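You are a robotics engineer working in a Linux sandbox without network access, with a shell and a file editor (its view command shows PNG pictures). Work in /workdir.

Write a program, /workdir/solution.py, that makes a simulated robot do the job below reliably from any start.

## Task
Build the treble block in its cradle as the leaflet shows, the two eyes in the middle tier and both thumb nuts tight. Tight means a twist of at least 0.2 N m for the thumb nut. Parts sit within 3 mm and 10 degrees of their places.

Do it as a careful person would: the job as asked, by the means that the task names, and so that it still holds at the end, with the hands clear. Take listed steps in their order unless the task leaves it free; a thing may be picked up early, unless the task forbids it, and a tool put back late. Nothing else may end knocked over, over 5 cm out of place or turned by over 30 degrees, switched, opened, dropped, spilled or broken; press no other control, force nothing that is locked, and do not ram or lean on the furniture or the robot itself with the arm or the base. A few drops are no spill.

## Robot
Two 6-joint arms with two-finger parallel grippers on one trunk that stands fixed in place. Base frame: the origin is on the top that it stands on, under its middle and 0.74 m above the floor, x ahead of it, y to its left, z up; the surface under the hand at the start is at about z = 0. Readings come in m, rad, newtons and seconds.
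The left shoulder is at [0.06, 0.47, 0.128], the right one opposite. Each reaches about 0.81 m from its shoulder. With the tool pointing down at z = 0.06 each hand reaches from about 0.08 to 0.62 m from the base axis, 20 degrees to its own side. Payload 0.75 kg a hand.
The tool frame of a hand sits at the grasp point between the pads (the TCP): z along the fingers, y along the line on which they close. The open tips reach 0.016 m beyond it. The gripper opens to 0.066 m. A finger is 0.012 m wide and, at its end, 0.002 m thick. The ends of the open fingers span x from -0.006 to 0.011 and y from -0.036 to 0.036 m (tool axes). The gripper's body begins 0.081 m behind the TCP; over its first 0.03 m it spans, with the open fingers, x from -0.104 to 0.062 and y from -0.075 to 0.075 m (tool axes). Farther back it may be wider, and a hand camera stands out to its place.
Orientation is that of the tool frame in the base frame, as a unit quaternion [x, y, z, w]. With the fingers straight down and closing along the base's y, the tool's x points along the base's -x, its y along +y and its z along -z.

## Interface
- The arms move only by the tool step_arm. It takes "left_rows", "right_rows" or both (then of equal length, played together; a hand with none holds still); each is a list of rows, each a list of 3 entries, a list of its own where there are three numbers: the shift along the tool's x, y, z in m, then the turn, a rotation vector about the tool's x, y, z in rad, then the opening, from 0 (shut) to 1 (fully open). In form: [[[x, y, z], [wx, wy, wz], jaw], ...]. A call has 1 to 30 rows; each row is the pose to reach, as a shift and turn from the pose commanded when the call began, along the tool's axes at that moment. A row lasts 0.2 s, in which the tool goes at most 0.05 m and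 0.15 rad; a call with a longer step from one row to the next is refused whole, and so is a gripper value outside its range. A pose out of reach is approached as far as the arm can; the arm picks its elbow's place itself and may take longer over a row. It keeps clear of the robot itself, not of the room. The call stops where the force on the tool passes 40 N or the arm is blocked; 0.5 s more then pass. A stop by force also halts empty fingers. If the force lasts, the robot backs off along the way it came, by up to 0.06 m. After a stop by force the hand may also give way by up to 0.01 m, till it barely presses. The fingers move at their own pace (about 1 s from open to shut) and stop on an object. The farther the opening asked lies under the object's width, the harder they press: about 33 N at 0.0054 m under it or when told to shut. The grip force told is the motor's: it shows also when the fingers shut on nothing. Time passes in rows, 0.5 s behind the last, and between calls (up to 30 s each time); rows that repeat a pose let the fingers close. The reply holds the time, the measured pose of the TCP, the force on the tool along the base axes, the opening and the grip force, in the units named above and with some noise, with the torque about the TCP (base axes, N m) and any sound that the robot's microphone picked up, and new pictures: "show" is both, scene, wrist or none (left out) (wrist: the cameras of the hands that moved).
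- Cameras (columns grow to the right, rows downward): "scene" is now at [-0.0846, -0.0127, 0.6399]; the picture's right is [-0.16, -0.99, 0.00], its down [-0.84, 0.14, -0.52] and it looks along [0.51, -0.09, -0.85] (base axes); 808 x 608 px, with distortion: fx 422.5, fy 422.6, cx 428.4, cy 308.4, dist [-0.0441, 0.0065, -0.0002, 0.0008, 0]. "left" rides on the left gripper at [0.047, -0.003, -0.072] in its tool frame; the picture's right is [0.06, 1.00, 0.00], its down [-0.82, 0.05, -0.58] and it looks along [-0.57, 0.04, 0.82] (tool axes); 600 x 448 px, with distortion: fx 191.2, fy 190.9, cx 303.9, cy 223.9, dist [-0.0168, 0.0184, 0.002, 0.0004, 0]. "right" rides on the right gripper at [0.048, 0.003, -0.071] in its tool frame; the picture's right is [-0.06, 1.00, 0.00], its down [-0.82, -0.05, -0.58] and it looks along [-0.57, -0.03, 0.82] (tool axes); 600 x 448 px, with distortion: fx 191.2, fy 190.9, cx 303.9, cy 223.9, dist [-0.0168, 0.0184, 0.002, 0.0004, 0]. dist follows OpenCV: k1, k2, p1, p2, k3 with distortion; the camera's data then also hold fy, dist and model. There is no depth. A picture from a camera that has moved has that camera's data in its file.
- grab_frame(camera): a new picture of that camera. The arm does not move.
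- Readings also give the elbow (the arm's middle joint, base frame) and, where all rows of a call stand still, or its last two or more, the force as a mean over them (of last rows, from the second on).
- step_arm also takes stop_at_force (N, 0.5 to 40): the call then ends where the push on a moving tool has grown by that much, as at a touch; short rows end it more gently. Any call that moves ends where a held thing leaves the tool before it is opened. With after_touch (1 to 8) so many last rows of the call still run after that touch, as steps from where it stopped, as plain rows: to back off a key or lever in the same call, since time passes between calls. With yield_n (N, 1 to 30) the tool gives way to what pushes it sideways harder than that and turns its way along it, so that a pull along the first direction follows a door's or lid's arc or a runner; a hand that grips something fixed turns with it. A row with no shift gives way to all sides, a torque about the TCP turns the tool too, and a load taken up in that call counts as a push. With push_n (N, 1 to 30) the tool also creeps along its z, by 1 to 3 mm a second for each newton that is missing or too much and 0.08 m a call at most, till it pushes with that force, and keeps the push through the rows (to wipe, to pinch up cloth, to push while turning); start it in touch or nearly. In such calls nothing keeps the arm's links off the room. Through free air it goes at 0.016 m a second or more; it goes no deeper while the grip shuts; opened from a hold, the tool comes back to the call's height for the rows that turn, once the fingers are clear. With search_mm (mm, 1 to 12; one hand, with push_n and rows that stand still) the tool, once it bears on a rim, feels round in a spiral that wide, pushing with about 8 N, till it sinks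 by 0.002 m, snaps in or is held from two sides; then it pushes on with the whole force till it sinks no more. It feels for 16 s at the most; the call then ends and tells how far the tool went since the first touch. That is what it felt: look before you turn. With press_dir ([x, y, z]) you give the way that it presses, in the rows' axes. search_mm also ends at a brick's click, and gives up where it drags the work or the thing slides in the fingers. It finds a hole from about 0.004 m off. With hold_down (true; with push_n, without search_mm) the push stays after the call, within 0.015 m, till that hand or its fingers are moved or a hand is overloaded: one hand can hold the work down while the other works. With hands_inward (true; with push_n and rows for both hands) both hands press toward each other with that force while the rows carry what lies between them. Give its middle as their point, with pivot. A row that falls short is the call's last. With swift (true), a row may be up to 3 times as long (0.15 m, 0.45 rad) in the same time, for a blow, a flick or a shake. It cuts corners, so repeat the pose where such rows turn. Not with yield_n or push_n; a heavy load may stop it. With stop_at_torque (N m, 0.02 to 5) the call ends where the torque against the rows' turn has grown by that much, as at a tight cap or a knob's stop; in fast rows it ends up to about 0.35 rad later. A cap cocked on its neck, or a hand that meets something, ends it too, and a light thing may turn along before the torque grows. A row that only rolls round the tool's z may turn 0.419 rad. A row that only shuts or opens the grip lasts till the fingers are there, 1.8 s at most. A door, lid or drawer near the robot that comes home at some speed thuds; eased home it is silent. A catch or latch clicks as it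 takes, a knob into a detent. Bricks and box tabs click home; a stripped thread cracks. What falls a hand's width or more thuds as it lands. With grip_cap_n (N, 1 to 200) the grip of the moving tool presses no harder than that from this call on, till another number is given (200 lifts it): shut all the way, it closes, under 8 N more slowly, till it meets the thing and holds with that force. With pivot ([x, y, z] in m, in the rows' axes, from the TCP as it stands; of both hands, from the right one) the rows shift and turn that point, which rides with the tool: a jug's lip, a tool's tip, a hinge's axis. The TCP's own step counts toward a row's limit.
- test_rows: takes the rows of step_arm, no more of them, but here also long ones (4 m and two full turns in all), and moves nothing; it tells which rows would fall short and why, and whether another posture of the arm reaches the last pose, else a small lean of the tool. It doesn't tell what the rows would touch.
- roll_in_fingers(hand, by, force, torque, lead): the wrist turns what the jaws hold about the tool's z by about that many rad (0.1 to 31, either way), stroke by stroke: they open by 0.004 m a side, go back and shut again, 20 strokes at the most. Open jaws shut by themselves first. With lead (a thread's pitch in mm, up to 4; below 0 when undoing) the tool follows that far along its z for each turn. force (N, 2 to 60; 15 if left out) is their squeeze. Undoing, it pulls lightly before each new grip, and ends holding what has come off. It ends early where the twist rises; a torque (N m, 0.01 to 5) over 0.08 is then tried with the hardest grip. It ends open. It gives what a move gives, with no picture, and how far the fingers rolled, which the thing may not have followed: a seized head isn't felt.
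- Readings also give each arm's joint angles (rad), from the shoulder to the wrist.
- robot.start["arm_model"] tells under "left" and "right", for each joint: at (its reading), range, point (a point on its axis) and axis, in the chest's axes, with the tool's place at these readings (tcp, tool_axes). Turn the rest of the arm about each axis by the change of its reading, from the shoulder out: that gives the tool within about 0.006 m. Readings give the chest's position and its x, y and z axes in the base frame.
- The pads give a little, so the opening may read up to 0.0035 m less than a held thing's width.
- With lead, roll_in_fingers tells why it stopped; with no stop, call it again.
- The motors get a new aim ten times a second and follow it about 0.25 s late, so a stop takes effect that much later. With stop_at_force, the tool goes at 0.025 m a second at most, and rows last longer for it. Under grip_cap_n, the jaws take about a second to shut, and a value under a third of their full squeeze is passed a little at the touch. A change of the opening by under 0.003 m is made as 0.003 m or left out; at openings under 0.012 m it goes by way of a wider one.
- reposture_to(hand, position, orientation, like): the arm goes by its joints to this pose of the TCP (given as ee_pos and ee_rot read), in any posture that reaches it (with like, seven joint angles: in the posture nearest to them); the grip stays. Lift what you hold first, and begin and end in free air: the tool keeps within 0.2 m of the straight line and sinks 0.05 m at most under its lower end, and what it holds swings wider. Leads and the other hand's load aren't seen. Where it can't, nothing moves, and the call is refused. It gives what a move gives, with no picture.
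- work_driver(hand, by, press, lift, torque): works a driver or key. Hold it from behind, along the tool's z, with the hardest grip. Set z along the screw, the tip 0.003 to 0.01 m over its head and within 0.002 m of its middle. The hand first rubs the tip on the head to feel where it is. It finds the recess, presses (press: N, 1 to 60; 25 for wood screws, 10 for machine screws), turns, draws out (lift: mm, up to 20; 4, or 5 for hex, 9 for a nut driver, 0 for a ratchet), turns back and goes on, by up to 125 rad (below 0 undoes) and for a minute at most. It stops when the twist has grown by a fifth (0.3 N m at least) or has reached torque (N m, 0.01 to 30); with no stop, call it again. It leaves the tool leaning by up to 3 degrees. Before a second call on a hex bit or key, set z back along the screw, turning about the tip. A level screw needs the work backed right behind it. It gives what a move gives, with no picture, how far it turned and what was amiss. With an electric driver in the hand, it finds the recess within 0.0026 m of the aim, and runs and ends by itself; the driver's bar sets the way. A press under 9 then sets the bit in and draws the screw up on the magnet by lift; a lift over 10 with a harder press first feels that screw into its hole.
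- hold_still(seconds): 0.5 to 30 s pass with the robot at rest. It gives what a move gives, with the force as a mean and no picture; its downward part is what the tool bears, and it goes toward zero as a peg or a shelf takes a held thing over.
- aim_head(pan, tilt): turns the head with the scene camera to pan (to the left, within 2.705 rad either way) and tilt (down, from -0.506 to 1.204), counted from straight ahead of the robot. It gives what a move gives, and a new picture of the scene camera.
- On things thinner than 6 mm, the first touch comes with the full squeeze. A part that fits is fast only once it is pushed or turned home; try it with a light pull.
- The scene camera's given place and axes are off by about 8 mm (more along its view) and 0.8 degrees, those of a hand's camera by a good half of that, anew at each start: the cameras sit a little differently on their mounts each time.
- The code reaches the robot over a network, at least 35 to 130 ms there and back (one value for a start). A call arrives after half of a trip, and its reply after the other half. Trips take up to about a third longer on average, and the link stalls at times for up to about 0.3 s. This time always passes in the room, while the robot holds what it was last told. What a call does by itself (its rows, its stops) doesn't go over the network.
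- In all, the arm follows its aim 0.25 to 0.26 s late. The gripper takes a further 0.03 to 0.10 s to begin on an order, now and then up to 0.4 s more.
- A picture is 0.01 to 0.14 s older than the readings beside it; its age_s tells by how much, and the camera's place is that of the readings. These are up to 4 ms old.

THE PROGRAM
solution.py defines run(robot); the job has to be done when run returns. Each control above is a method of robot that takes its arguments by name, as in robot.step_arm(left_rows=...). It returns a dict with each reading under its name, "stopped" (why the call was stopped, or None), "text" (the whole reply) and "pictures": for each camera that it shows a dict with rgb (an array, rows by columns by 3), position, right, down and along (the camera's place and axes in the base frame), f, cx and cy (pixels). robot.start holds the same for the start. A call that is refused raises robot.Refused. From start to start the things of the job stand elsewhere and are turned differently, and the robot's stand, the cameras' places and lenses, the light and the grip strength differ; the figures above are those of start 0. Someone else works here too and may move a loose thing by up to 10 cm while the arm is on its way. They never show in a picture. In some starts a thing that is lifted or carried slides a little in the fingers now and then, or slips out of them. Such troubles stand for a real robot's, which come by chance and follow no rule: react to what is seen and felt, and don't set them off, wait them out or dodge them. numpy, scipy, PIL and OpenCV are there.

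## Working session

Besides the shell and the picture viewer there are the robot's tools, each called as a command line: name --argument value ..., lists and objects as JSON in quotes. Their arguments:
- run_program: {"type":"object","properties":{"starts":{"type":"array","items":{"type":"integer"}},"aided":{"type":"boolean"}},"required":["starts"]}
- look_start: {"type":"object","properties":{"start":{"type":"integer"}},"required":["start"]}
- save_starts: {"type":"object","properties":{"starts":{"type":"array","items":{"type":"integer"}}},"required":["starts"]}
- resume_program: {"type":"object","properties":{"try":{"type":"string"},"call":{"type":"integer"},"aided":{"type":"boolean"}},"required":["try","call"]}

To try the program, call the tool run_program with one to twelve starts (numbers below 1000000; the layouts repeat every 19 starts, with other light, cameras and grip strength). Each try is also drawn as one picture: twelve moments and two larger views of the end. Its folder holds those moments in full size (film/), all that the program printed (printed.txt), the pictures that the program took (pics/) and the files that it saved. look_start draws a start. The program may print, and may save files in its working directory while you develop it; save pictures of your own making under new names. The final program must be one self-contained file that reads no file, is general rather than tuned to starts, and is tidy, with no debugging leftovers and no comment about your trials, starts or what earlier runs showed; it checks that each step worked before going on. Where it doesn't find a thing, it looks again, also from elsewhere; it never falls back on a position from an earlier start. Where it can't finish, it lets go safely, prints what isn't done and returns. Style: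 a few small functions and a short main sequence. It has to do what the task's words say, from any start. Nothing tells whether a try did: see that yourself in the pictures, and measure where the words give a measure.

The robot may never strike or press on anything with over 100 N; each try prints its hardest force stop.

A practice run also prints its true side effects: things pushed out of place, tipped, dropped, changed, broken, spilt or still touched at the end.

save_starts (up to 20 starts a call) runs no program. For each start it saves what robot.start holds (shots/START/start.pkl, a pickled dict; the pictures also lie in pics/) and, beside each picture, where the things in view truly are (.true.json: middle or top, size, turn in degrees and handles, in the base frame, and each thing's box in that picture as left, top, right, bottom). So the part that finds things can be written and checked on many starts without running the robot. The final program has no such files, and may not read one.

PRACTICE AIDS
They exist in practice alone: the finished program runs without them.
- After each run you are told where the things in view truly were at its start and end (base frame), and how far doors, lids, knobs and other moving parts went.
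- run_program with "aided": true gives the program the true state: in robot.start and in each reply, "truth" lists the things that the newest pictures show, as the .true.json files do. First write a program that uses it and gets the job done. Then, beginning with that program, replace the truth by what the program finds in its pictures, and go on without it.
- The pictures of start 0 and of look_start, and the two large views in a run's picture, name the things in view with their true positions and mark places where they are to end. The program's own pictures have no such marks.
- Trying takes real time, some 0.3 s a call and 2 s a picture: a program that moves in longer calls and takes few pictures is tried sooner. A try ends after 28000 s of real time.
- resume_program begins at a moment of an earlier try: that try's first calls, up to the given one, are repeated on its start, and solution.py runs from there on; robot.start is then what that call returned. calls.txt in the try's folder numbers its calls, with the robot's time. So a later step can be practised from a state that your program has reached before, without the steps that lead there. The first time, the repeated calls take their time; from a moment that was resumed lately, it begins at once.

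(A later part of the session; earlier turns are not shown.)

run_program --starts '[145,146,150,168]'

```text
start 145: the program ran to its end; ended at 1612 s after 516 calls; force stops 0; side effects: none; picture: runs/042_start145/film.png
truly, at the start (base frame, m): bolted cheek middle [0.411, 0.312, 0.054], turned -59.0 degrees; wooden spacer middle [0.382, 0.135, 0.009], turned 63.0 degrees; wooden spacer middle [0.46, 0.127, 0.009], turned -17.0 degrees; sheave bush middle [0.123, -0.33, 0.008], turned 161.0 degrees; block sheave middle [0.424, -0.203, 0.008], turned 44.0 degrees; block partition middle [0.148, -0.051, 0.005], turned -136.0 degrees; large eye spacer middle [0.255, 0.265, 0.009], turned -91.0 degrees; small eye spacer middle [0.211, 0.483, 0.009], turned -100.0 degrees; sheave bush middle [0.258, -0.258, 0.008], turned -106.0 degrees; block sheave middle [0.447, -0.056, 0.008], turned 67.0 degrees; block partition middle [0.48, -0.306, 0.005], turned -158.0 degrees; wooden spacer middle [0.162, 0.059, 0.009], turned 71.0 degrees; wooden spacer middle [0.102, 0.314, 0.009], turned -4.0 degrees; sheave bush middle [0.381, 0.047, 0.008], turned 140.0 degrees; block sheave middle [0.269, -0.098, 0.008], turned 109.0 degrees; strapped cheek middle [0.175, 0.165, 0.007], turned 16.0 degrees
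truly, at the end (base frame, m): bolted cheek middle [0.29, 0.029, 0.066], turned -91.0 degrees; wooden spacer middle [0.291, 0.078, 0.086], turned 90.0 degrees; wooden spacer middle [0.289, -0.019, 0.086], turned -91.0 degrees; sheave bush middle [0.29, 0.029, 0.086], turned 77.0 degrees; block sheave middle [0.29, 0.029, 0.032], turned 79.0 degrees; block partition middle [0.29, 0.029, 0.046], turned -91.0 degrees; large eye spacer middle [0.289, -0.039, 0.059], turned -92.0 degrees; small eye spacer middle [0.291, 0.091, 0.059], turned 89.0 degrees; block sheave middle [0.29, 0.03, 0.086], turned 84.0 degrees; block partition middle [0.29, 0.03, 0.073], turned 89.0 degrees; wooden spacer middle [0.289, -0.02, 0.032], turned -91.0 degrees; wooden spacer middle [0.291, 0.078, 0.032], turned 88.0 degrees; block sheave middle [0.29, 0.029, 0.059], turned 161.0 degrees; strapped cheek middle [0.29, 0.03, 0.102], turned -91.0 degrees; thumb nut middle [0.29, -0.017, 0.115], turned -21.0 degrees; thumb nut middle [0.291, 0.075, 0.115], turned 62.0 degrees
The block is built and both nuts are tight.

start 146: the program ran to its end; ended at 1768 s after 585 calls; force stops 0; side effects: none; picture: runs/042_start146/film.png
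truly, at the start (base frame, m): bolted cheek middle [0.522, 0.146, 0.054], turned -91.0 degrees; wooden spacer middle [0.407, 0.063, 0.009], turned -163.0 degrees; wooden spacer middle [0.443, 0.213, 0.009], turned -128.0 degrees; sheave bush middle [0.244, -0.416, 0.008], turned -59.0 degrees; block sheave middle [0.519, 0.008, 0.008], turned 156.0 degrees; block partition middle [0.153, -0.147, 0.005], turned 39.0 degrees; large eye spacer middle [0.494, 0.376, 0.009], turned 25.0 degrees; small eye spacer middle [0.32, 0.181, 0.009], turned -129.0 degrees; sheave bush middle [0.276, -0.289, 0.008], turned -106.0 degrees; block sheave middle [0.484, -0.143, 0.008], turned 10.0 degrees; block partition middle [0.432, -0.288, 0.005], turned 152.0 degrees; wooden spacer middle [0.205, 0.063, 0.009], turned -137.0 degrees; wooden spacer middle [0.303, -0.046, 0.009], turned -138.0 degrees; sheave bush middle [0.312, -0.186, 0.008], turned 80.0 degrees; block sheave middle [0.39, -0.405, 0.008], turned 108.0 degrees; strapped cheek middle [0.201, 0.308, 0.007], turned -178.0 degrees
truly, at the end (base frame, m): bolted cheek middle [0.39, -0.07, 0.066], turned -91.0 degrees; wooden spacer middle [0.39, -0.119, 0.086], turned -91.0 degrees; wooden spacer middle [0.391, -0.021, 0.086], turned 90.0 degrees; block sheave middle [0.39, -0.07, 0.086], turned 149.0 degrees; block partition middle [0.39, -0.07, 0.046], turned -91.0 degrees; large eye spacer middle [0.389, -0.138, 0.059], turned -91.0 degrees; small eye spacer middle [0.391, -0.009, 0.059], turned 89.0 degrees; block sheave middle [0.39, -0.07, 0.059], turned 23.0 degrees; block partition middle [0.39, -0.07, 0.073], turned -91.0 degrees; wooden spacer middle [0.391, -0.021, 0.032], turned 89.0 degrees; wooden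 spacer middle [0.389, -0.119, 0.032], turned -90.0 degrees; block sheave middle [0.39, -0.07, 0.032], turned 152.0 degrees; strapped cheek middle [0.39, -0.071, 0.102], turned -91.0 degrees; thumb nut middle [0.391, -0.024, 0.115], turned -166.0 degrees; thumb nut middle [0.389, -0.116, 0.115], turned 42.0 degrees
Trying again, as the wooden spacer is not where it was
The block is built and both nuts are tight.

start 150: the program ran to its end; ended at 1624 s after 548 calls; force stops 0; side effects: none; picture: runs/042_start150/film.png
truly, at the start (base frame, m): bolted cheek middle [0.411, 0.098, 0.054], turned -88.0 degrees; wooden spacer middle [0.125, -0.059, 0.009], turned 110.0 degrees; wooden spacer middle [0.185, 0.046, 0.009], turned 143.0 degrees; sheave bush middle [0.198, -0.137, 0.008], turned 88.0 degrees; block sheave middle [0.243, -0.227, 0.008], turned 9.0 degrees; block partition middle [0.384, -0.204, 0.005], turned -139.0 degrees; large eye spacer middle [0.198, 0.184, 0.009], turned -178.0 degrees; small eye spacer middle [0.32, 0.074, 0.009], turned -152.0 degrees; sheave bush middle [0.47, -0.061, 0.008], turned -50.0 degrees; block sheave middle [0.372, -0.327, 0.008], turned 103.0 degrees; block partition middle [0.611, -0.405, 0.005], turned 176.0 degrees; wooden spacer middle [0.511, 0.138, 0.009], turned 147.0 degrees; wooden spacer middle [0.379, 0.22, 0.009], turned -177.0 degrees; sheave bush middle [0.527, -0.343, 0.008], turned -65.0 degrees; block sheave middle [0.077, -0.217, 0.008], turned -150.0 degrees; strapped cheek middle [0.537, 0.269, 0.007], turned 179.0 degrees
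truly, at the end (base frame, m): bolted cheek middle [0.34, -0.07, 0.066], turned -91.0 degrees; wooden spacer middle [0.339, -0.119, 0.032], turned -91.0 degrees; wooden spacer middle [0.341, -0.021, 0.086], turned 89.0 degrees; block sheave middle [0.34, -0.07, 0.059], turned 22.0 degrees; block partition middle [0.34, -0.07, 0.046], turned -91.0 degrees; large eye spacer middle [0.339, -0.139, 0.059], turned -92.0 degrees; small eye spacer middle [0.341, -0.009, 0.059], turned 88.0 degrees; block sheave middle [0.34, -0.07, 0.032], turned 133.0 degrees; block partition middle [0.34, -0.07, 0.073], turned -91.0 degrees; wooden spacer middle [0.339, -0.119, 0.086], turned -91.0 degrees; wooden spacer middle [0.341, -0.022, 0.032], turned 90.0 degrees; block sheave middle [0.34, -0.071, 0.086], turned 180.0 degrees; strapped cheek middle [0.34, -0.07, 0.102], turned 89.0 degrees; thumb nut middle [0.339, -0.116, 0.115], turned 71.0 degrees; thumb nut middle [0.341, -0.024, 0.115], turned -108.0 degrees
The block is built and both nuts are tight.

start 168: the program ran to its end; ended at 1731 s after 564 calls; force stops 0; side effects: none; picture: runs/042_start168/film.png
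truly, at the start (base frame, m): bolted cheek middle [0.426, 0.165, 0.054], turned 21.0 degrees; wooden spacer middle [0.277, -0.022, 0.009], turned -178.0 degrees; wooden spacer middle [0.37, 0.266, 0.009], turned 25.0 degrees; sheave bush middle [0.172, -0.353, 0.008], turned 26.0 degrees; block sheave middle [0.111, -0.256, 0.008], turned -141.0 degrees; block partition middle [0.425, -0.301, 0.005], turned -87.0 degrees; large eye spacer middle [0.553, 0.354, 0.009], turned -52.0 degrees; small eye spacer middle [0.113, 0.226, 0.009], turned 101.0 degrees; sheave bush middle [0.362, -0.231, 0.008], turned 166.0 degrees; block sheave middle [0.232, -0.21, 0.008], turned 90.0 degrees; block partition middle [0.544, -0.257, 0.005], turned -85.0 degrees; wooden spacer middle [0.476, 0.007, 0.009], turned -79.0 degrees; wooden spacer middle [0.224, 0.26, 0.009], turned -95.0 degrees; sheave bush middle [0.622, -0.303, 0.008], turned 75.0 degrees; block sheave middle [0.272, -0.315, 0.008], turned -135.0 degrees; strapped cheek middle [0.221, -0.113, 0.007], turned 165.0 degrees
truly, at the end (base frame, m): bolted cheek middle [0.39, -0.071, 0.066], turned 89.0 degrees; wooden spacer middle [0.39, -0.12, 0.032], turned -91.0 degrees; wooden spacer middle [0.391, -0.022, 0.086], turned 89.0 degrees; block sheave middle [0.39, -0.071, 0.087], turned 99.0 degrees; block partition middle [0.39, -0.07, 0.046], turned -91.0 degrees; large eye spacer middle [0.389, -0.139, 0.059], turned -91.0 degrees; small eye spacer middle [0.392, -0.009, 0.059], turned 89.0 degrees; block sheave middle [0.39, -0.071, 0.032], turned -31.0 degrees; block partition middle [0.391, -0.071, 0.073], turned -91.0 degrees; wooden spacer middle [0.39, -0.12, 0.086], turned -91.0 degrees; wooden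 spacer middle [0.391, -0.022, 0.032], turned 90.0 degrees; block sheave middle [0.39, -0.071, 0.059], turned 119.0 degrees; strapped cheek middle [0.39, -0.07, 0.102], turned -91.0 degrees; thumb nut middle [0.391, -0.025, 0.115], turned -45.0 degrees; thumb nut middle [0.39, -0.117, 0.115], turned 26.0 degrees
The block is built and both nuts are tight.
```

```bash
cd /workdir && md5sum solution.py /tmp/final_v1.py && ls runs/042_start145 runs/042_start145/film && cat runs/042_*/printed.txt && tail -5 runs/042_start145/calls.txt
```

```text
9ac5508265a4298b3d6b662928ea8b70  solution.py
9ac5508265a4298b3d6b662928ea8b70  /tmp/final_v1.py
runs/042_start145:
calls.txt
film
film.png
pics
printed.txt
solution.py

runs/042_start145/film:
00_0s.png
01_57s.png
02_100s.png
03_181s.png
04_267s.png
05_377s.png
06_580s.png
07_757s.png
08_936s.png
09_1161s.png
10_1360s.png
11_1612s.png
The block is built and both nuts are tight.
Trying again, as the wooden spacer is not where it was
The block is built and both nuts are tight.
The block is built and both nuts are tight.
The block is built and both nuts are tight.
512 1596.7 s step_arm
513 1598.0 s step_arm
514 1599.5 s step_arm
515 1606.1 s step_arm
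516 1611.7 s step_arm
```

View /workdir/runs/042_start145/film.png

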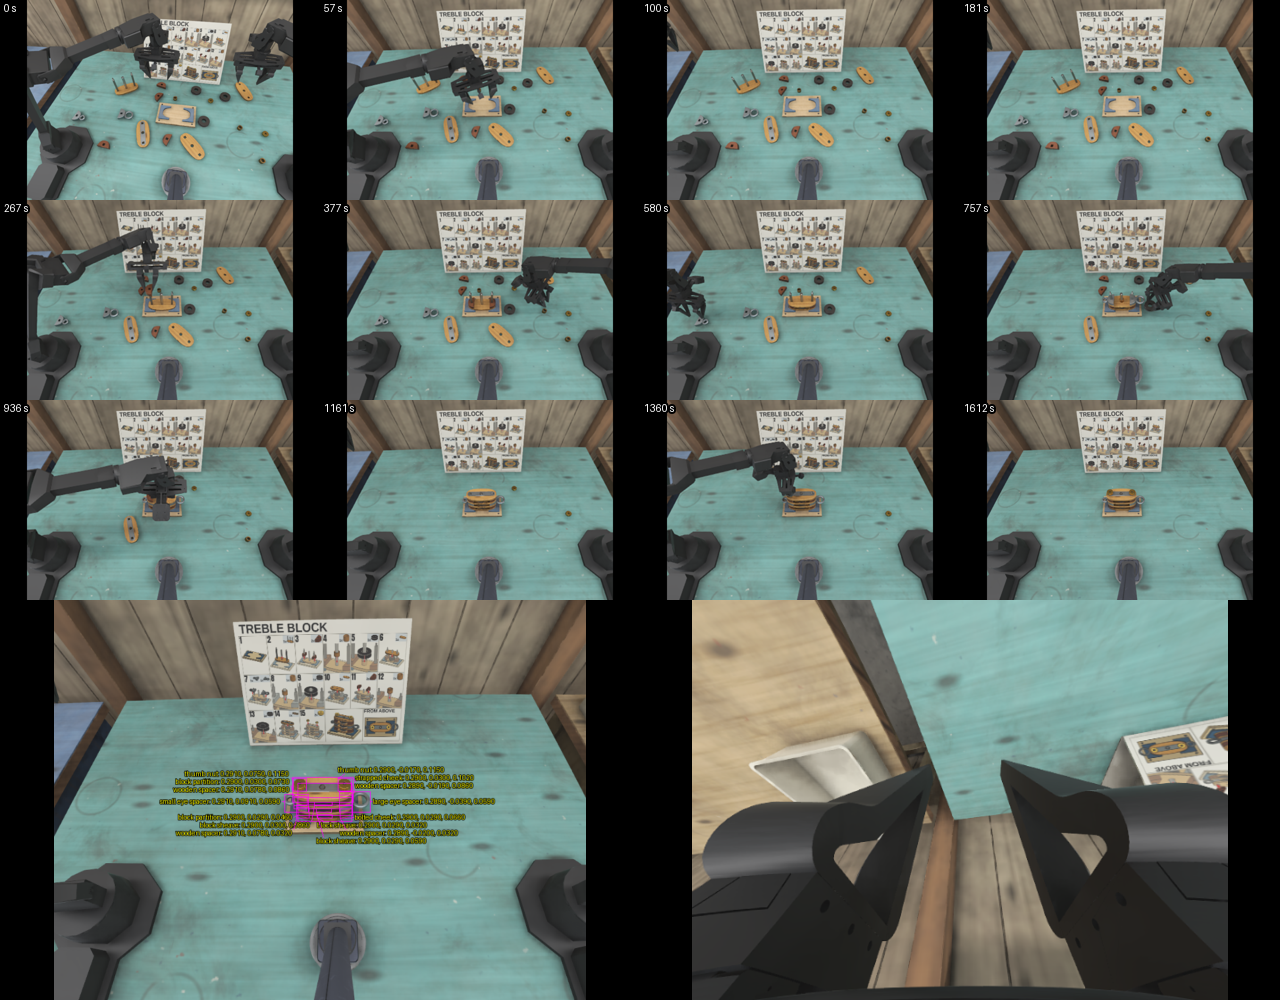

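run_program --starts '[152,155,166,170,5003,77777]'

```text
start 152: the program ran to its end; ended at 1777 s after 574 calls; force stops 0; side effects: none; picture: runs/043_start152/film.png
truly, at the start (base frame, m): bolted cheek middle [0.313, 0.063, 0.054], turned -6.0 degrees; wooden spacer middle [0.448, 0.13, 0.009], turned -10.0 degrees; wooden spacer middle [0.512, 0.216, 0.009], turned 129.0 degrees; sheave bush middle [0.525, -0.232, 0.008], turned 172.0 degrees; block sheave middle [0.447, -0.232, 0.008], turned -64.0 degrees; block partition middle [0.598, -0.505, 0.005], turned -145.0 degrees; large eye spacer middle [0.349, 0.316, 0.009], turned -102.0 degrees; small eye spacer middle [0.599, 0.236, 0.009], turned -130.0 degrees; sheave bush middle [0.553, -0.274, 0.008], turned -46.0 degrees; block sheave middle [0.339, -0.232, 0.008], turned -117.0 degrees; block partition middle [0.496, -0.04, 0.005], turned 124.0 degrees; wooden spacer middle [0.371, 0.185, 0.009], turned 107.0 degrees; wooden spacer middle [0.13, 0.298, 0.009], turned 138.0 degrees; sheave bush middle [0.176, -0.221, 0.008], turned 124.0 degrees; block sheave middle [0.192, -0.455, 0.008], turned 32.0 degrees; strapped cheek middle [0.21, -0.07, 0.007], turned 154.0 degrees
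truly, at the end (base frame, m): bolted cheek middle [0.39, -0.07, 0.066], turned -91.0 degrees; wooden spacer middle [0.389, -0.12, 0.086], turned -91.0 degrees; wooden spacer middle [0.391, -0.022, 0.086], turned 89.0 degrees; block sheave middle [0.391, -0.07, 0.032], turned -35.0 degrees; block partition middle [0.39, -0.071, 0.046], turned -91.0 degrees; large eye spacer middle [0.389, -0.139, 0.059], turned -92.0 degrees; small eye spacer middle [0.391, -0.009, 0.059], turned 90.0 degrees; block sheave middle [0.391, -0.07, 0.059], turned 134.0 degrees; block partition middle [0.39, -0.071, 0.073], turned 89.0 degrees; wooden spacer middle [0.389, -0.119, 0.032], turned -92.0 degrees; wooden spacer middle [0.391, -0.022, 0.032], turned 90.0 degrees; block sheave middle [0.39, -0.07, 0.087], turned -33.0 degrees; strapped cheek middle [0.39, -0.07, 0.102], turned 89.0 degrees; thumb nut middle [0.391, -0.024, 0.115], turned 150.0 degrees; thumb nut middle [0.389, -0.116, 0.115], turned 57.0 degrees
The block is built and both nuts are tight.

start 155: the program ran to its end; ended at 1760 s after 576 calls; force stops 0; side effects: none; picture: runs/043_start155/film.png
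truly, at the start (base frame, m): bolted cheek middle [0.55, 0.389, 0.054], turned -78.0 degrees; wooden spacer middle [0.151, -0.15, 0.009], turned 14.0 degrees; wooden spacer middle [0.317, -0.021, 0.009], turned -26.0 degrees; sheave bush middle [0.383, -0.305, 0.008], turned 72.0 degrees; block sheave middle [0.294, -0.322, 0.008], turned 13.0 degrees; block partition middle [0.509, 0.074, 0.005], turned -152.0 degrees; large eye spacer middle [0.459, 0.197, 0.009], turned 10.0 degrees; small eye spacer middle [0.236, 0.094, 0.009], turned -155.0 degrees; sheave bush middle [0.512, -0.23, 0.008], turned -2.0 degrees; block sheave middle [0.272, -0.454, 0.008], turned -135.0 degrees; block partition middle [0.49, -0.104, 0.005], turned -122.0 degrees; wooden spacer middle [0.157, 0.222, 0.009], turned 127.0 degrees; wooden spacer middle [0.135, 0.34, 0.009], turned 35.0 degrees; sheave bush middle [0.258, -0.03, 0.008], turned 26.0 degrees; block sheave middle [0.501, -0.381, 0.008], turned -63.0 degrees; strapped cheek middle [0.331, 0.169, 0.007], turned -79.0 degrees
truly, at the end (base frame, m): bolted cheek middle [0.39, -0.02, 0.066], turned -91.0 degrees; wooden spacer middle [0.389, -0.07, 0.032], turned -91.0 degrees; wooden spacer middle [0.389, -0.069, 0.086], turned -91.0 degrees; block sheave middle [0.39, -0.019, 0.032], turned -93.0 degrees; block partition middle [0.39, -0.02, 0.073], turned 89.0 degrees; large eye spacer middle [0.389, -0.089, 0.059], turned -91.0 degrees; small eye spacer middle [0.391, 0.041, 0.059], turned 90.0 degrees; sheave bush middle [0.39, -0.02, 0.086], turned -32.0 degrees; block sheave middle [0.39, -0.02, 0.059], turned 134.0 degrees; block partition middle [0.39, -0.02, 0.046], turned -91.0 degrees; wooden spacer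 middle [0.391, 0.028, 0.032], turned 89.0 degrees; wooden spacer middle [0.391, 0.028, 0.086], turned 89.0 degrees; block sheave middle [0.39, -0.02, 0.086], turned -121.0 degrees; strapped cheek middle [0.39, -0.02, 0.102], turned -91.0 degrees; thumb nut middle [0.389, -0.066, 0.115], turned 118.0 degrees; thumb nut middle [0.391, 0.026, 0.115], turned -127.0 degrees
The block is built and both nuts are tight.

start 166: the program ran to its end; ended at 1819 s after 574 calls; force stops 0; side effects: none; picture: runs/043_start166/film.png
truly, at the start (base frame, m): bolted cheek middle [0.251, 0.077, 0.054], turned 141.0 degrees; wooden spacer middle [0.485, -0.058, 0.009], turned -161.0 degrees; wooden spacer middle [0.295, -0.077, 0.009], turned 106.0 degrees; sheave bush middle [0.335, -0.551, 0.008], turned 108.0 degrees; block sheave middle [0.232, -0.369, 0.008], turned 90.0 degrees; block partition middle [0.435, -0.314, 0.005], turned -89.0 degrees; large eye spacer middle [0.107, 0.255, 0.009], turned -170.0 degrees; small eye spacer middle [0.38, 0.225, 0.009], turned -7.0 degrees; sheave bush middle [0.466, -0.547, 0.008], turned -93.0 degrees; block sheave middle [0.148, -0.202, 0.008], turned 156.0 degrees; block partition middle [0.536, -0.31, 0.005], turned -77.0 degrees; wooden spacer middle [0.458, 0.033, 0.009], turned 66.0 degrees; wooden spacer middle [0.244, 0.225, 0.009], turned -135.0 degrees; sheave bush middle [0.09, -0.338, 0.008], turned 37.0 degrees; block sheave middle [0.302, -0.155, 0.008], turned -177.0 degrees; strapped cheek middle [0.583, 0.149, 0.007], turned -95.0 degrees
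truly, at the end (base frame, m): bolted cheek middle [0.39, -0.121, 0.066], turned 89.0 degrees; wooden spacer middle [0.391, -0.072, 0.032], turned 90.0 degrees; wooden spacer middle [0.39, -0.17, 0.032], turned -90.0 degrees; block sheave middle [0.39, -0.121, 0.086], turned 123.0 degrees; block partition middle [0.391, -0.121, 0.046], turned -91.0 degrees; large eye spacer middle [0.389, -0.189, 0.059], turned -92.0 degrees; small eye spacer middle [0.391, -0.059, 0.059], turned 91.0 degrees; block sheave middle [0.39, -0.121, 0.032], turned -162.0 degrees; block partition middle [0.39, -0.12, 0.073], turned -91.0 degrees; wooden spacer middle [0.39, -0.17, 0.086], turned -91.0 degrees; wooden spacer middle [0.391, -0.072, 0.086], turned 89.0 degrees; block sheave middle [0.391, -0.121, 0.059], turned 94.0 degrees; strapped cheek middle [0.391, -0.121, 0.102], turned 89.0 degrees; thumb nut middle [0.391, -0.075, 0.115], turned 101.0 degrees; thumb nut middle [0.39, -0.167, 0.115], turned -104.0 degrees
The block is built and both nuts are tight.

start 170: the program ran to its end; ended at 3980 s after 942 calls; force stops 1, the hardest at 40 N; side effects: none; picture: runs/043_start170/film.png
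truly, at the start (base frame, m): bolted cheek middle [0.497, 0.125, 0.054], turned 171.0 degrees; wooden spacer middle [0.428, 0.248, 0.009], turned 145.0 degrees; wooden spacer middle [0.257, -0.051, 0.009], turned 22.0 degrees; sheave bush middle [0.189, -0.317, 0.008], turned 169.0 degrees; block sheave middle [0.144, -0.101, 0.008], turned 10.0 degrees; block partition middle [0.325, -0.21, 0.005], turned -15.0 degrees; large eye spacer middle [0.317, 0.269, 0.009], turned -56.0 degrees; small eye spacer middle [0.286, 0.38, 0.009], turned -144.0 degrees; sheave bush middle [0.444, -0.326, 0.008], turned -137.0 degrees; block sheave middle [0.135, -0.23, 0.008], turned 63.0 degrees; block partition middle [0.506, -0.074, 0.005], turned -65.0 degrees; wooden spacer middle [0.604, 0.389, 0.009], turned 77.0 degrees; wooden spacer middle [0.611, 0.253, 0.009], turned 37.0 degrees; sheave bush middle [0.443, -0.194, 0.008], turned -129.0 degrees; block sheave middle [0.318, -0.403, 0.008], turned -153.0 degrees; strapped cheek middle [0.338, 0.086, 0.007], turned -8.0 degrees
truly, at the end (base frame, m): bolted cheek middle [0.39, -0.071, 0.066], turned 89.0 degrees; wooden spacer middle [0.389, -0.119, 0.032], turned -91.0 degrees; wooden spacer middle [0.391, -0.022, 0.032], turned 89.0 degrees; block sheave middle [0.39, -0.07, 0.059], turned -88.0 degrees; block partition middle [0.391, -0.07, 0.046], turned -91.0 degrees; large eye spacer middle [0.39, -0.139, 0.059], turned -90.0 degrees; small eye spacer middle [0.391, -0.009, 0.059], turned 90.0 degrees; block sheave middle [0.39, -0.071, 0.087], turned 121.0 degrees; block partition middle [0.39, -0.07, 0.073], turned -91.0 degrees; wooden spacer middle [0.389, -0.12, 0.086], turned -91.0 degrees; wooden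 spacer middle [0.391, -0.022, 0.086], turned 89.0 degrees; block sheave middle [0.39, -0.071, 0.032], turned -109.0 degrees; strapped cheek middle [0.391, -0.07, 0.102], turned -91.0 degrees; thumb nut middle [0.39, -0.116, 0.115], turned -155.0 degrees; thumb nut middle [0.391, -0.025, 0.115], turned -88.0 degrees
Trying again, as the right arm was held up: stopped in row 1 (right hand): the force on the tool passed its limit at 40 N (the readings are from after the stop); the commanded pose is now the measured one
Trying again, as things have been moved
Trying again, as the small eye is not where it was
Trying again, as the fingers do not get round the wooden spacer
The block is built and both nuts are tight.

start 5003: the program ran to its end; ended at 1576 s after 522 calls; force stops 0; side effects: none; picture: runs/043_start5003/film.png
truly, at the start (base frame, m): bolted cheek middle [0.536, 0.235, 0.054], turned -78.0 degrees; wooden spacer middle [0.215, 0.079, 0.009], turned -17.0 degrees; wooden spacer middle [0.346, 0.383, 0.009], turned 120.0 degrees; sheave bush middle [0.17, -0.328, 0.008], turned -9.0 degrees; block sheave middle [0.497, -0.01, 0.008], turned -114.0 degrees; block partition middle [0.286, -0.266, 0.005], turned 25.0 degrees; large eye spacer middle [0.302, -0.021, 0.009], turned -20.0 degrees; small eye spacer middle [0.301, 0.087, 0.009], turned -66.0 degrees; sheave bush middle [0.506, -0.257, 0.008], turned -144.0 degrees; block sheave middle [0.295, -0.107, 0.008], turned 66.0 degrees; block partition middle [0.413, -0.498, 0.005], turned 6.0 degrees; wooden spacer middle [0.239, 0.208, 0.009], turned 116.0 degrees; wooden spacer middle [0.44, 0.351, 0.009], turned 164.0 degrees; sheave bush middle [0.407, -0.226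, 0.008], turned 137.0 degrees; block sheave middle [0.43, -0.351, 0.008], turned 147.0 degrees; strapped cheek middle [0.358, 0.215, 0.007], turned 11.0 degrees
truly, at the end (base frame, m): bolted cheek middle [0.39, -0.07, 0.066], turned -91.0 degrees; wooden spacer middle [0.389, -0.119, 0.032], turned -91.0 degrees; wooden spacer middle [0.389, -0.119, 0.086], turned -91.0 degrees; block sheave middle [0.39, -0.07, 0.086], turned -112.0 degrees; block partition middle [0.39, -0.07, 0.073], turned -91.0 degrees; large eye spacer middle [0.389, -0.139, 0.059], turned -91.0 degrees; small eye spacer middle [0.391, -0.009, 0.059], turned 89.0 degrees; block sheave middle [0.391, -0.071, 0.032], turned 80.0 degrees; block partition middle [0.391, -0.07, 0.046], turned -91.0 degrees; wooden spacer middle [0.391, -0.021, 0.086], turned 89.0 degrees; wooden spacer middle [0.391, -0.022, 0.032], turned 89.0 degrees; block sheave middle [0.39, -0.071, 0.059], turned 72.0 degrees; strapped cheek middle [0.39, -0.07, 0.102], turned 89.0 degrees; thumb nut middle [0.391, -0.024, 0.115], turned 15.0 degrees; thumb nut middle [0.39, -0.116, 0.115], turned 71.0 degrees
The block is built and both nuts are tight.

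start 77777: the program ran to its end; ended at 2246 s after 723 calls; force stops 0; side effects: none; picture: runs/043_start77777/film.png
truly, at the start (base frame, m): bolted cheek middle [0.328, 0.391, 0.054], turned -113.0 degrees; wooden spacer middle [0.223, 0.083, 0.009], turned -136.0 degrees; wooden spacer middle [0.281, -0.082, 0.009], turned -143.0 degrees; sheave bush middle [0.29, -0.265, 0.008], turned -111.0 degrees; block sheave middle [0.159, -0.12, 0.008], turned 127.0 degrees; block partition middle [0.458, -0.077, 0.005], turned 179.0 degrees; large eye spacer middle [0.459, 0.411, 0.009], turned -134.0 degrees; small eye spacer middle [0.28, 0.58, 0.009], turned 114.0 degrees; sheave bush middle [0.396, -0.174, 0.008], turned -16.0 degrees; block sheave middle [0.292, -0.173, 0.008], turned -139.0 degrees; block partition middle [0.478, 0.04, 0.005], turned -69.0 degrees; wooden spacer middle [0.221, 0.497, 0.009], turned -18.0 degrees; wooden spacer middle [0.184, 0.185, 0.009], turned -136.0 degrees; sheave bush middle [0.512, -0.162, 0.008], turned -41.0 degrees; block sheave middle [0.163, -0.232, 0.008], turned 178.0 degrees; strapped cheek middle [0.338, 0.244, 0.007], turned -165.0 degrees
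truly, at the end (base frame, m): bolted cheek middle [0.34, 0.081, 0.066], turned -91.0 degrees; wooden spacer middle [0.34, 0.13, 0.086], turned 89.0 degrees; wooden spacer middle [0.339, 0.032, 0.032], turned -90.0 degrees; block sheave middle [0.34, 0.081, 0.06], turned -39.0 degrees; block partition middle [0.34, 0.081, 0.073], turned -91.0 degrees; large eye spacer middle [0.339, 0.013, 0.059], turned -90.0 degrees; small eye spacer middle [0.34, 0.142, 0.059], turned 89.0 degrees; block sheave middle [0.339, 0.081, 0.032], turned -95.0 degrees; block partition middle [0.34, 0.081, 0.046], turned -91.0 degrees; wooden spacer middle [0.339, 0.032, 0.086], turned -91.0 degrees; wooden spacer middle [0.34, 0.129, 0.032], turned 89.0 degrees; block sheave middle [0.339, 0.08, 0.087], turned 29.0 degrees; strapped cheek middle [0.339, 0.08, 0.102], turned 89.0 degrees; thumb nut middle [0.34, 0.127, 0.115], turned -122.0 degrees; thumb nut middle [0.339, 0.035, 0.115], turned -61.0 degrees
Trying again, as the bush is not where it was
Trying again, as the sheave does not lie in its place
Trying again, as the sheave does not lie in its place
Trying again, as the sheave has slipped
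The block is built and both nuts are tight.
```

```bash
cd /workdir && md5sum solution.py /tmp/final_v1.py runs/04[23]*/solution.py && ls runs/043_start170/film runs/043_start77777/film && ls runs/043_start170/pics | wc -l && ls runs/043_start170/pics | head -8 && grep -v step_arm runs/043_start170/calls.txt | head -60; echo; grep -v step_arm runs/043_start77777/calls.txt | head -40
```

```text
9ac5508265a4298b3d6b662928ea8b70  solution.py
9ac5508265a4298b3d6b662928ea8b70  /tmp/final_v1.py
9ac5508265a4298b3d6b662928ea8b70  runs/042_start145/solution.py
9ac5508265a4298b3d6b662928ea8b70  runs/042_start146/solution.py
9ac5508265a4298b3d6b662928ea8b70  runs/042_start150/solution.py
9ac5508265a4298b3d6b662928ea8b70  runs/042_start168/solution.py
9ac5508265a4298b3d6b662928ea8b70  runs/043_start152/solution.py
9ac5508265a4298b3d6b662928ea8b70  runs/043_start155/solution.py
9ac5508265a4298b3d6b662928ea8b70  runs/043_start166/solution.py
9ac5508265a4298b3d6b662928ea8b70  runs/043_start170/solution.py
9ac5508265a4298b3d6b662928ea8b70  runs/043_start5003/solution.py
9ac5508265a4298b3d6b662928ea8b70  runs/043_start77777/solution.py
runs/043_start170/film:
00_0s.png
01_86s.png
02_194s.png
03_460s.png
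04_773s.png
05_1066s.png
06_1482s.png
07_2049s.png
08_2553s.png
09_3143s.png
10_3561s.png
11_3980s.png

runs/043_start77777/film:
00_0s.png
01_59s.png
02_118s.png
03_219s.png
04_347s.png
05_532s.png
06_773s.png
07_961s.png
08_1195s.png
09_1562s.png
10_1921s.png
11_2246s.png
904
000_left.json
000_left.png
000_right.json
000_right.png
000_scene.json
000_scene.png
010_scene.json
010_scene.png
1 0.8 s reposture_to
2 1.7 s reposture_to
7 23.1 s aim_head
34 194.1 s aim_head
35 195.5 s aim_head
146 560.4 s reposture_to
151 577.6 s aim_head
248 1066.3 s aim_head
412 2067.7 s aim_head
672 3209.9 s aim_head
852 3759.3 s reposture_to
925 3946.6 s reposture_to

1 0.8 s reposture_to
2 1.6 s reposture_to
7 23.2 s aim_head
34 191.2 s aim_head
35 192.7 s aim_head
112 451.8 s aim_head
557 1881.5 s reposture_to
586 1924.6 s reposture_to
684 2179.4 s reposture_to
```

View /workdir/runs/043_start170/film.png

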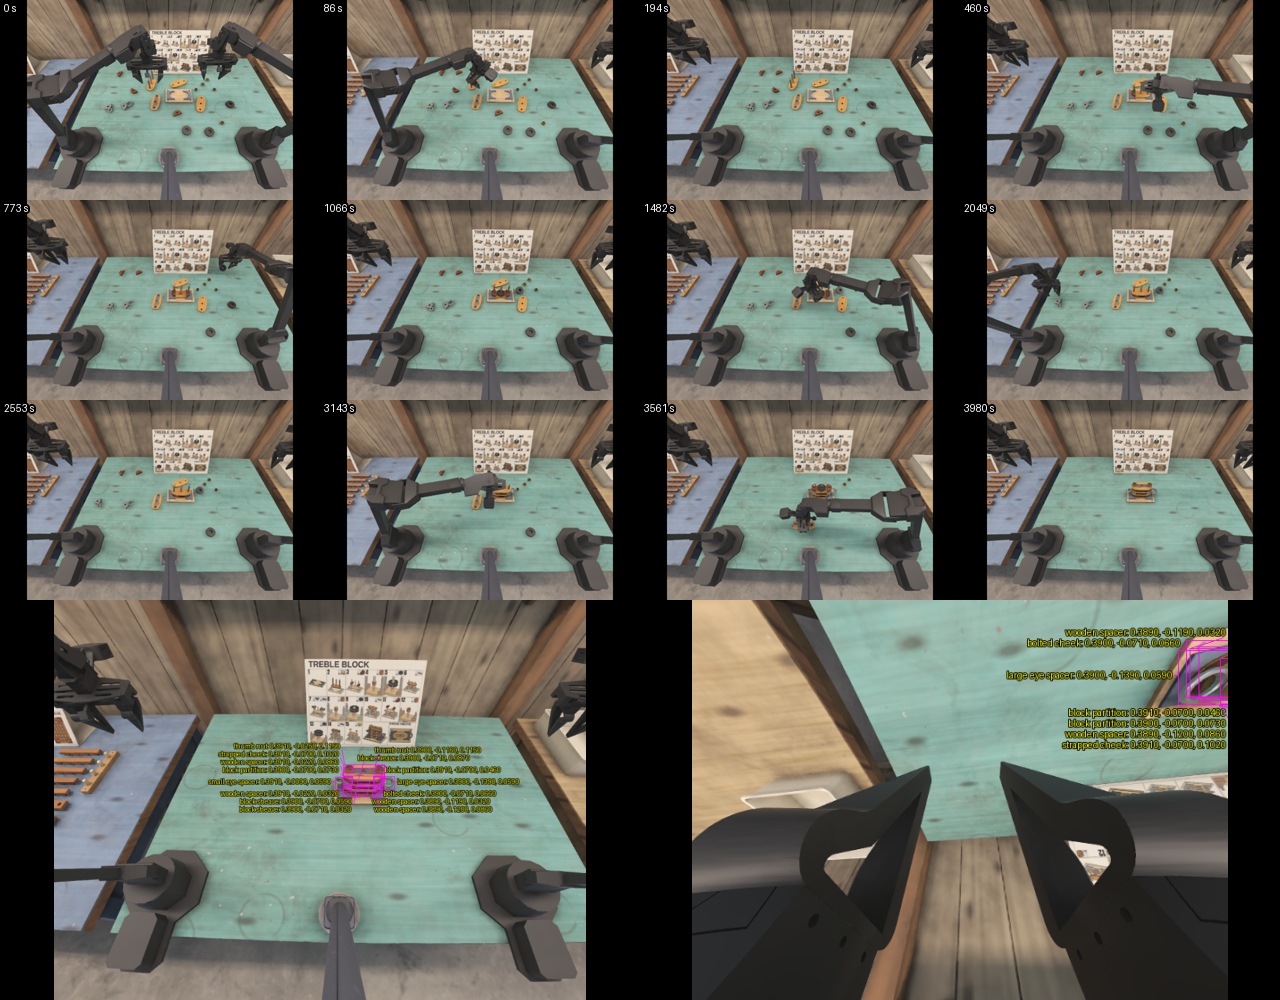

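View /workdir/runs/043_start77777/film.png

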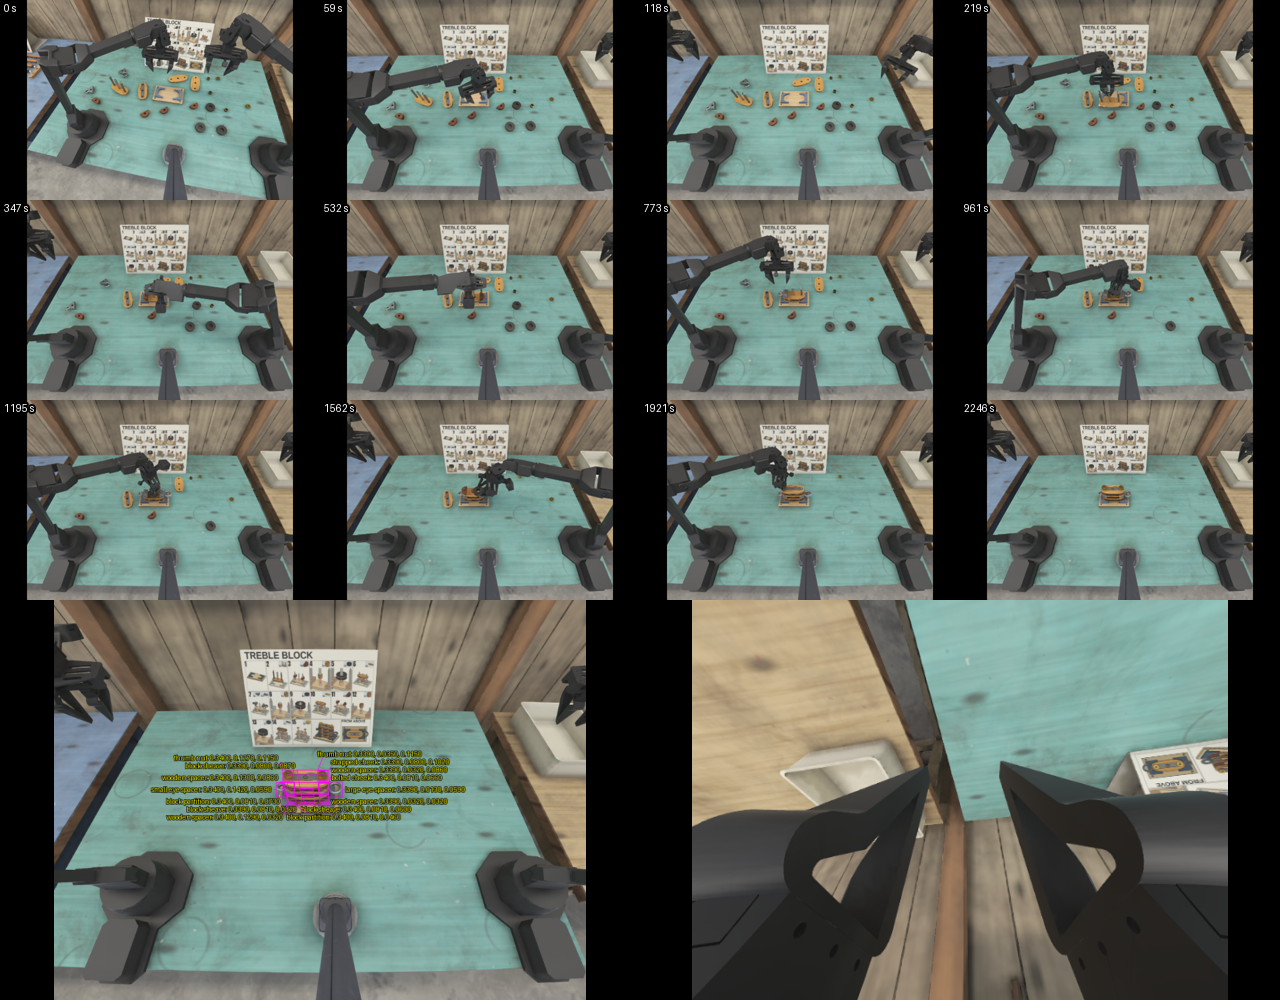

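```bash
cd /workdir && sed -n 126,152p runs/043_start170/calls.txt | tr '\n' ';'; echo; ls runs/043_start170/pics | grep png | tr '\n' ' ' | cut -c1-2600; echo; cat runs/043_start170/pics/010_scene.json | head -c 600
```

```text
126 502.2 s step_arm;127 508.5 s step_arm;128 511.7 s step_arm;129 515.0 s step_arm;130 516.5 s step_arm;131 518.7 s step_arm;132 524.9 s step_arm;133 528.1 s step_arm;134 530.2 s step_arm;135 532.5 s step_arm;136 534.8 s step_arm;137 537.0 s step_arm;138 539.3 s step_arm;139 540.7 s step_arm;140 542.6 s step_arm;141 545.4 s step_arm;142 552.0 s step_arm;143 555.3 s step_arm;144 558.5 s step_arm;145 559.5 s step_arm;146 560.4 s reposture_to;147 561.9 s step_arm;148 563.5 s step_arm;149 570.8 s step_arm;150 576.5 s step_arm;151 577.6 s aim_head;152 585.9 s step_arm;
000_left.png 000_right.png 000_scene.png 010_scene.png 011_left.png 013_left.png 015_left.png 017_left.png 019_left.png 021_left.png 022_left.png 024_left.png 026_left.png 028_left.png 030_left.png 035_right.png 037_right.png 039_right.png 041_right.png 043_right.png 044_right.png 046_right.png 047_right.png 049_right.png 050_right.png 052_right.png 056_scene.png 057_scene.png 061_left.png 062_left.png 064_left.png 065_left.png 067_left.png 068_left.png 071_left.png 080_right.png 081_right.png 083_right.png 084_right.png 086_right.png 087_right.png 088_right.png 089_right.png 093_right.png 096_right.png 097_right.png 099_right.png 1003_right.png 100_right.png 102_right.png 103_right.png 105_right.png 107_right.png 109_right.png 116_right.png 123_left.png 124_left.png 127_left.png 129_left.png 130_left.png 134_left.png 142_right.png 143_right.png 145_right.png 148_right.png 149_right.png 150_right.png 152_right.png 153_right.png 154_right.png 155_right.png 163_right.png 166_right.png 168_right.png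 170_right.png 171_right.png 172_right.png 180_right.png 183_right.png 184_right.png 188_right.png 192_scene.png 195_right.png 199_left.png 201_left.png 202_left.png 203_left.png 204_left.png 205_left.png 206_left.png 208_left.png 209_left.png 210_left.png 211_left.png 214_right.png 216_right.png 217_right.png 218_right.png 219_right.png 220_right.png 221_right.png 223_right.png 224_right.png 225_right.png 226_right.png 228_right.png 229_right.png 231_right.png 233_right.png 234_right.png 236_right.png 239_right.png 240_right.png 241_right.png 243_right.png 249_left.png 254_right.png 255_right.png 260_left.png 261_left.png 265_right.png 266_right.png 270_right.png 271_right.png 273_right.png 275_right.png 276_right.png 277_right.png 282_right.png 283_right.png 284_right.png 289_right.png 292_right.png 294_right.png 295_right.png 296_right.png 299_scene.png 301_right.png 302_right.png 303_right.png 304_right.png 305_right.png 306_right.png 308_right.png 309_right.png 312_right.png 315_left.png 316_left.png 317_left.png 318_left.png 320_left.png 321_left.png 322_left.png 323_left.png 324_left.png 325_left.png 326_left.png 329_right.png 330_right.png 332_right.png 333_right.png 334_right.png 335_right.png 336_right.png 337_right.png 338_right.png 339_right.png 340_right.png 342_right.png 345_right.png 346_right.png 347_right.png 352_left.png 358_right.png 359_right.png 360_right.png 362_right.png 364_right.png 365_right.png 366_right.png 368_right.png 369_right.png 370_right.png 372_right.png 373_right.png 374_right.png 376_right.png 381_left.png 383_left.png 385_le

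{"position": [-0.0846, 0.0001, 0.646], "right": [0.0006, -1.0, 0.0], "down": [-0.8409, -0.0005, -0.5412], "along": [0.5412, 0.0003, -0.8409], "f": 353.3, "cx": 428.4, "cy": 308.4, "fy": 353.5, "dist": [-0.0441, 0.0065, -0.0002, 0.0008, 0], "model": "radial", "age_s": 0.108}
```

```bash
cd /workdir && python3 - <<'E'
import cv2,numpy as np,glob
fs=sorted(glob.glob('runs/043_start170/film/*.png'))[3:11]
ims=[]
for f in fs:
    im=cv2.imread(f); h,w=im.shape[:2]
    c=cv2.resize(im[int(h*.3):int(h*.62),int(w*.42):int(w*.78)],(480,320),interpolation=cv2.INTER_CUBIC)
    cv2.putText(c,f.split('/')[-1],(5,20),0,.6,(0,0,255),2); ims.append(c)
cv2.imwrite('w/a170.png',np.vstack([np.hstack(ims[:4]),np.hstack(ims[4:])]))
E
```

```text
(no output)
```

View /workdir/w/a170.png

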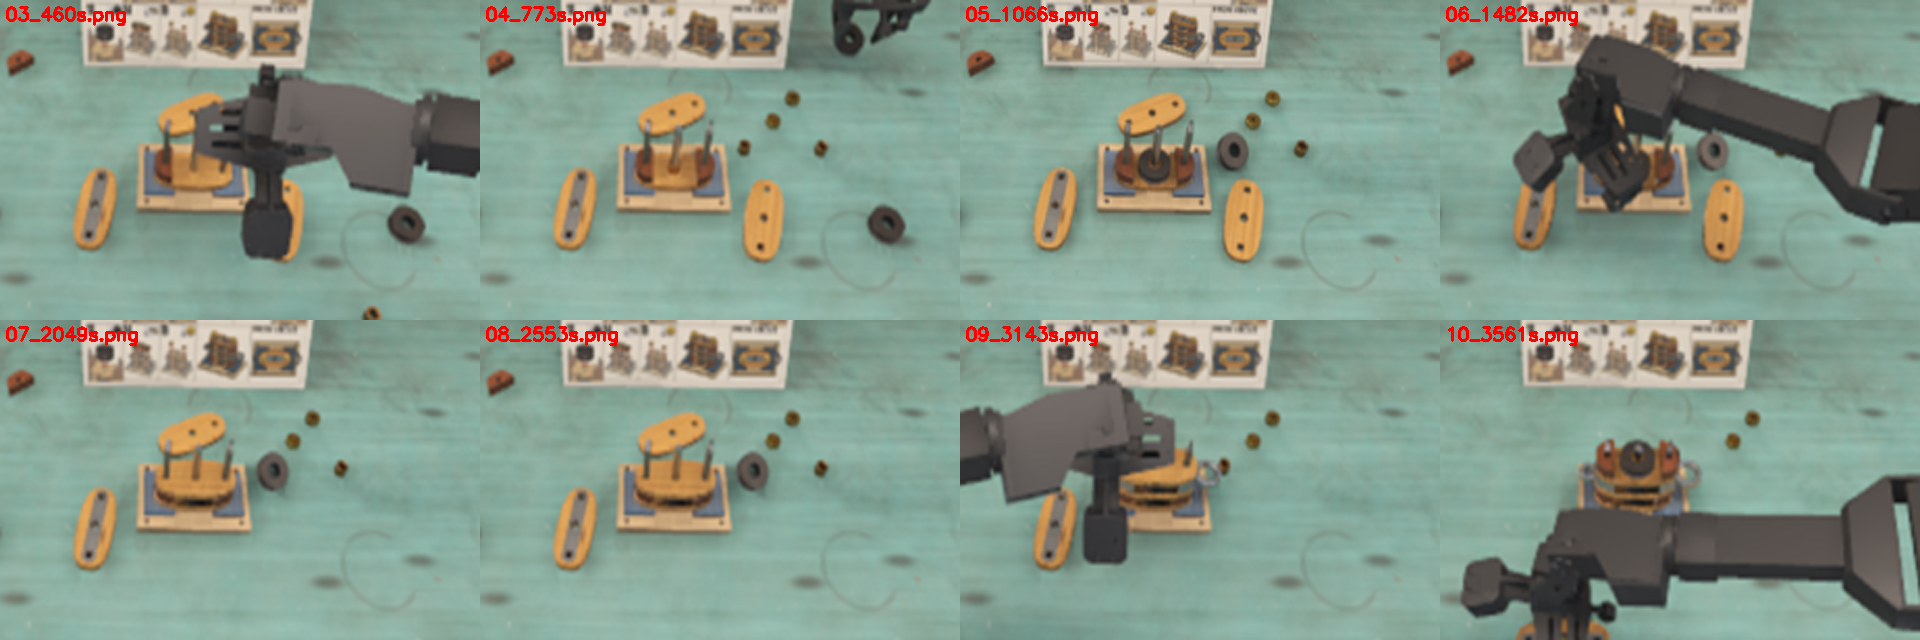

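```bash
cd /workdir && cat > w/mont.py <<'E'
import cv2,numpy as np,glob,sys,re
run,out,a,b=sys.argv[1],sys.argv[2],int(sys.argv[3]),int(sys.argv[4]); step=int(sys.argv[5]) if len(sys.argv)>5 else 1
fs=sorted(((int(f.split('/')[-1].split('_')[0]),f) for f in glob.glob(f'runs/{run}/pics/*.png')))
fs=[f for n,f in fs if a<=n<=b][::step][:20]; ims=[]
for f in fs:
    im=cv2.resize(cv2.imread(f),(380,284),interpolation=cv2.INTER_AREA); cv2.putText(im,f.split('/')[-1][:-4],(5,20),0,.6,(0,0,255),2); ims.append(im)
while len(ims)%5: ims.append(ims[0]*0)
cv2.imwrite(out,np.vstack([np.hstack(ims[k:k+5]) for k in range(0,len(ims),5)]))
E
python3 w/mont.py 043_start170 w/m1.png 168 195; python3 w/mont.py 043_start170 w/m2.png 226 299 2
```

```text
(no output)
```

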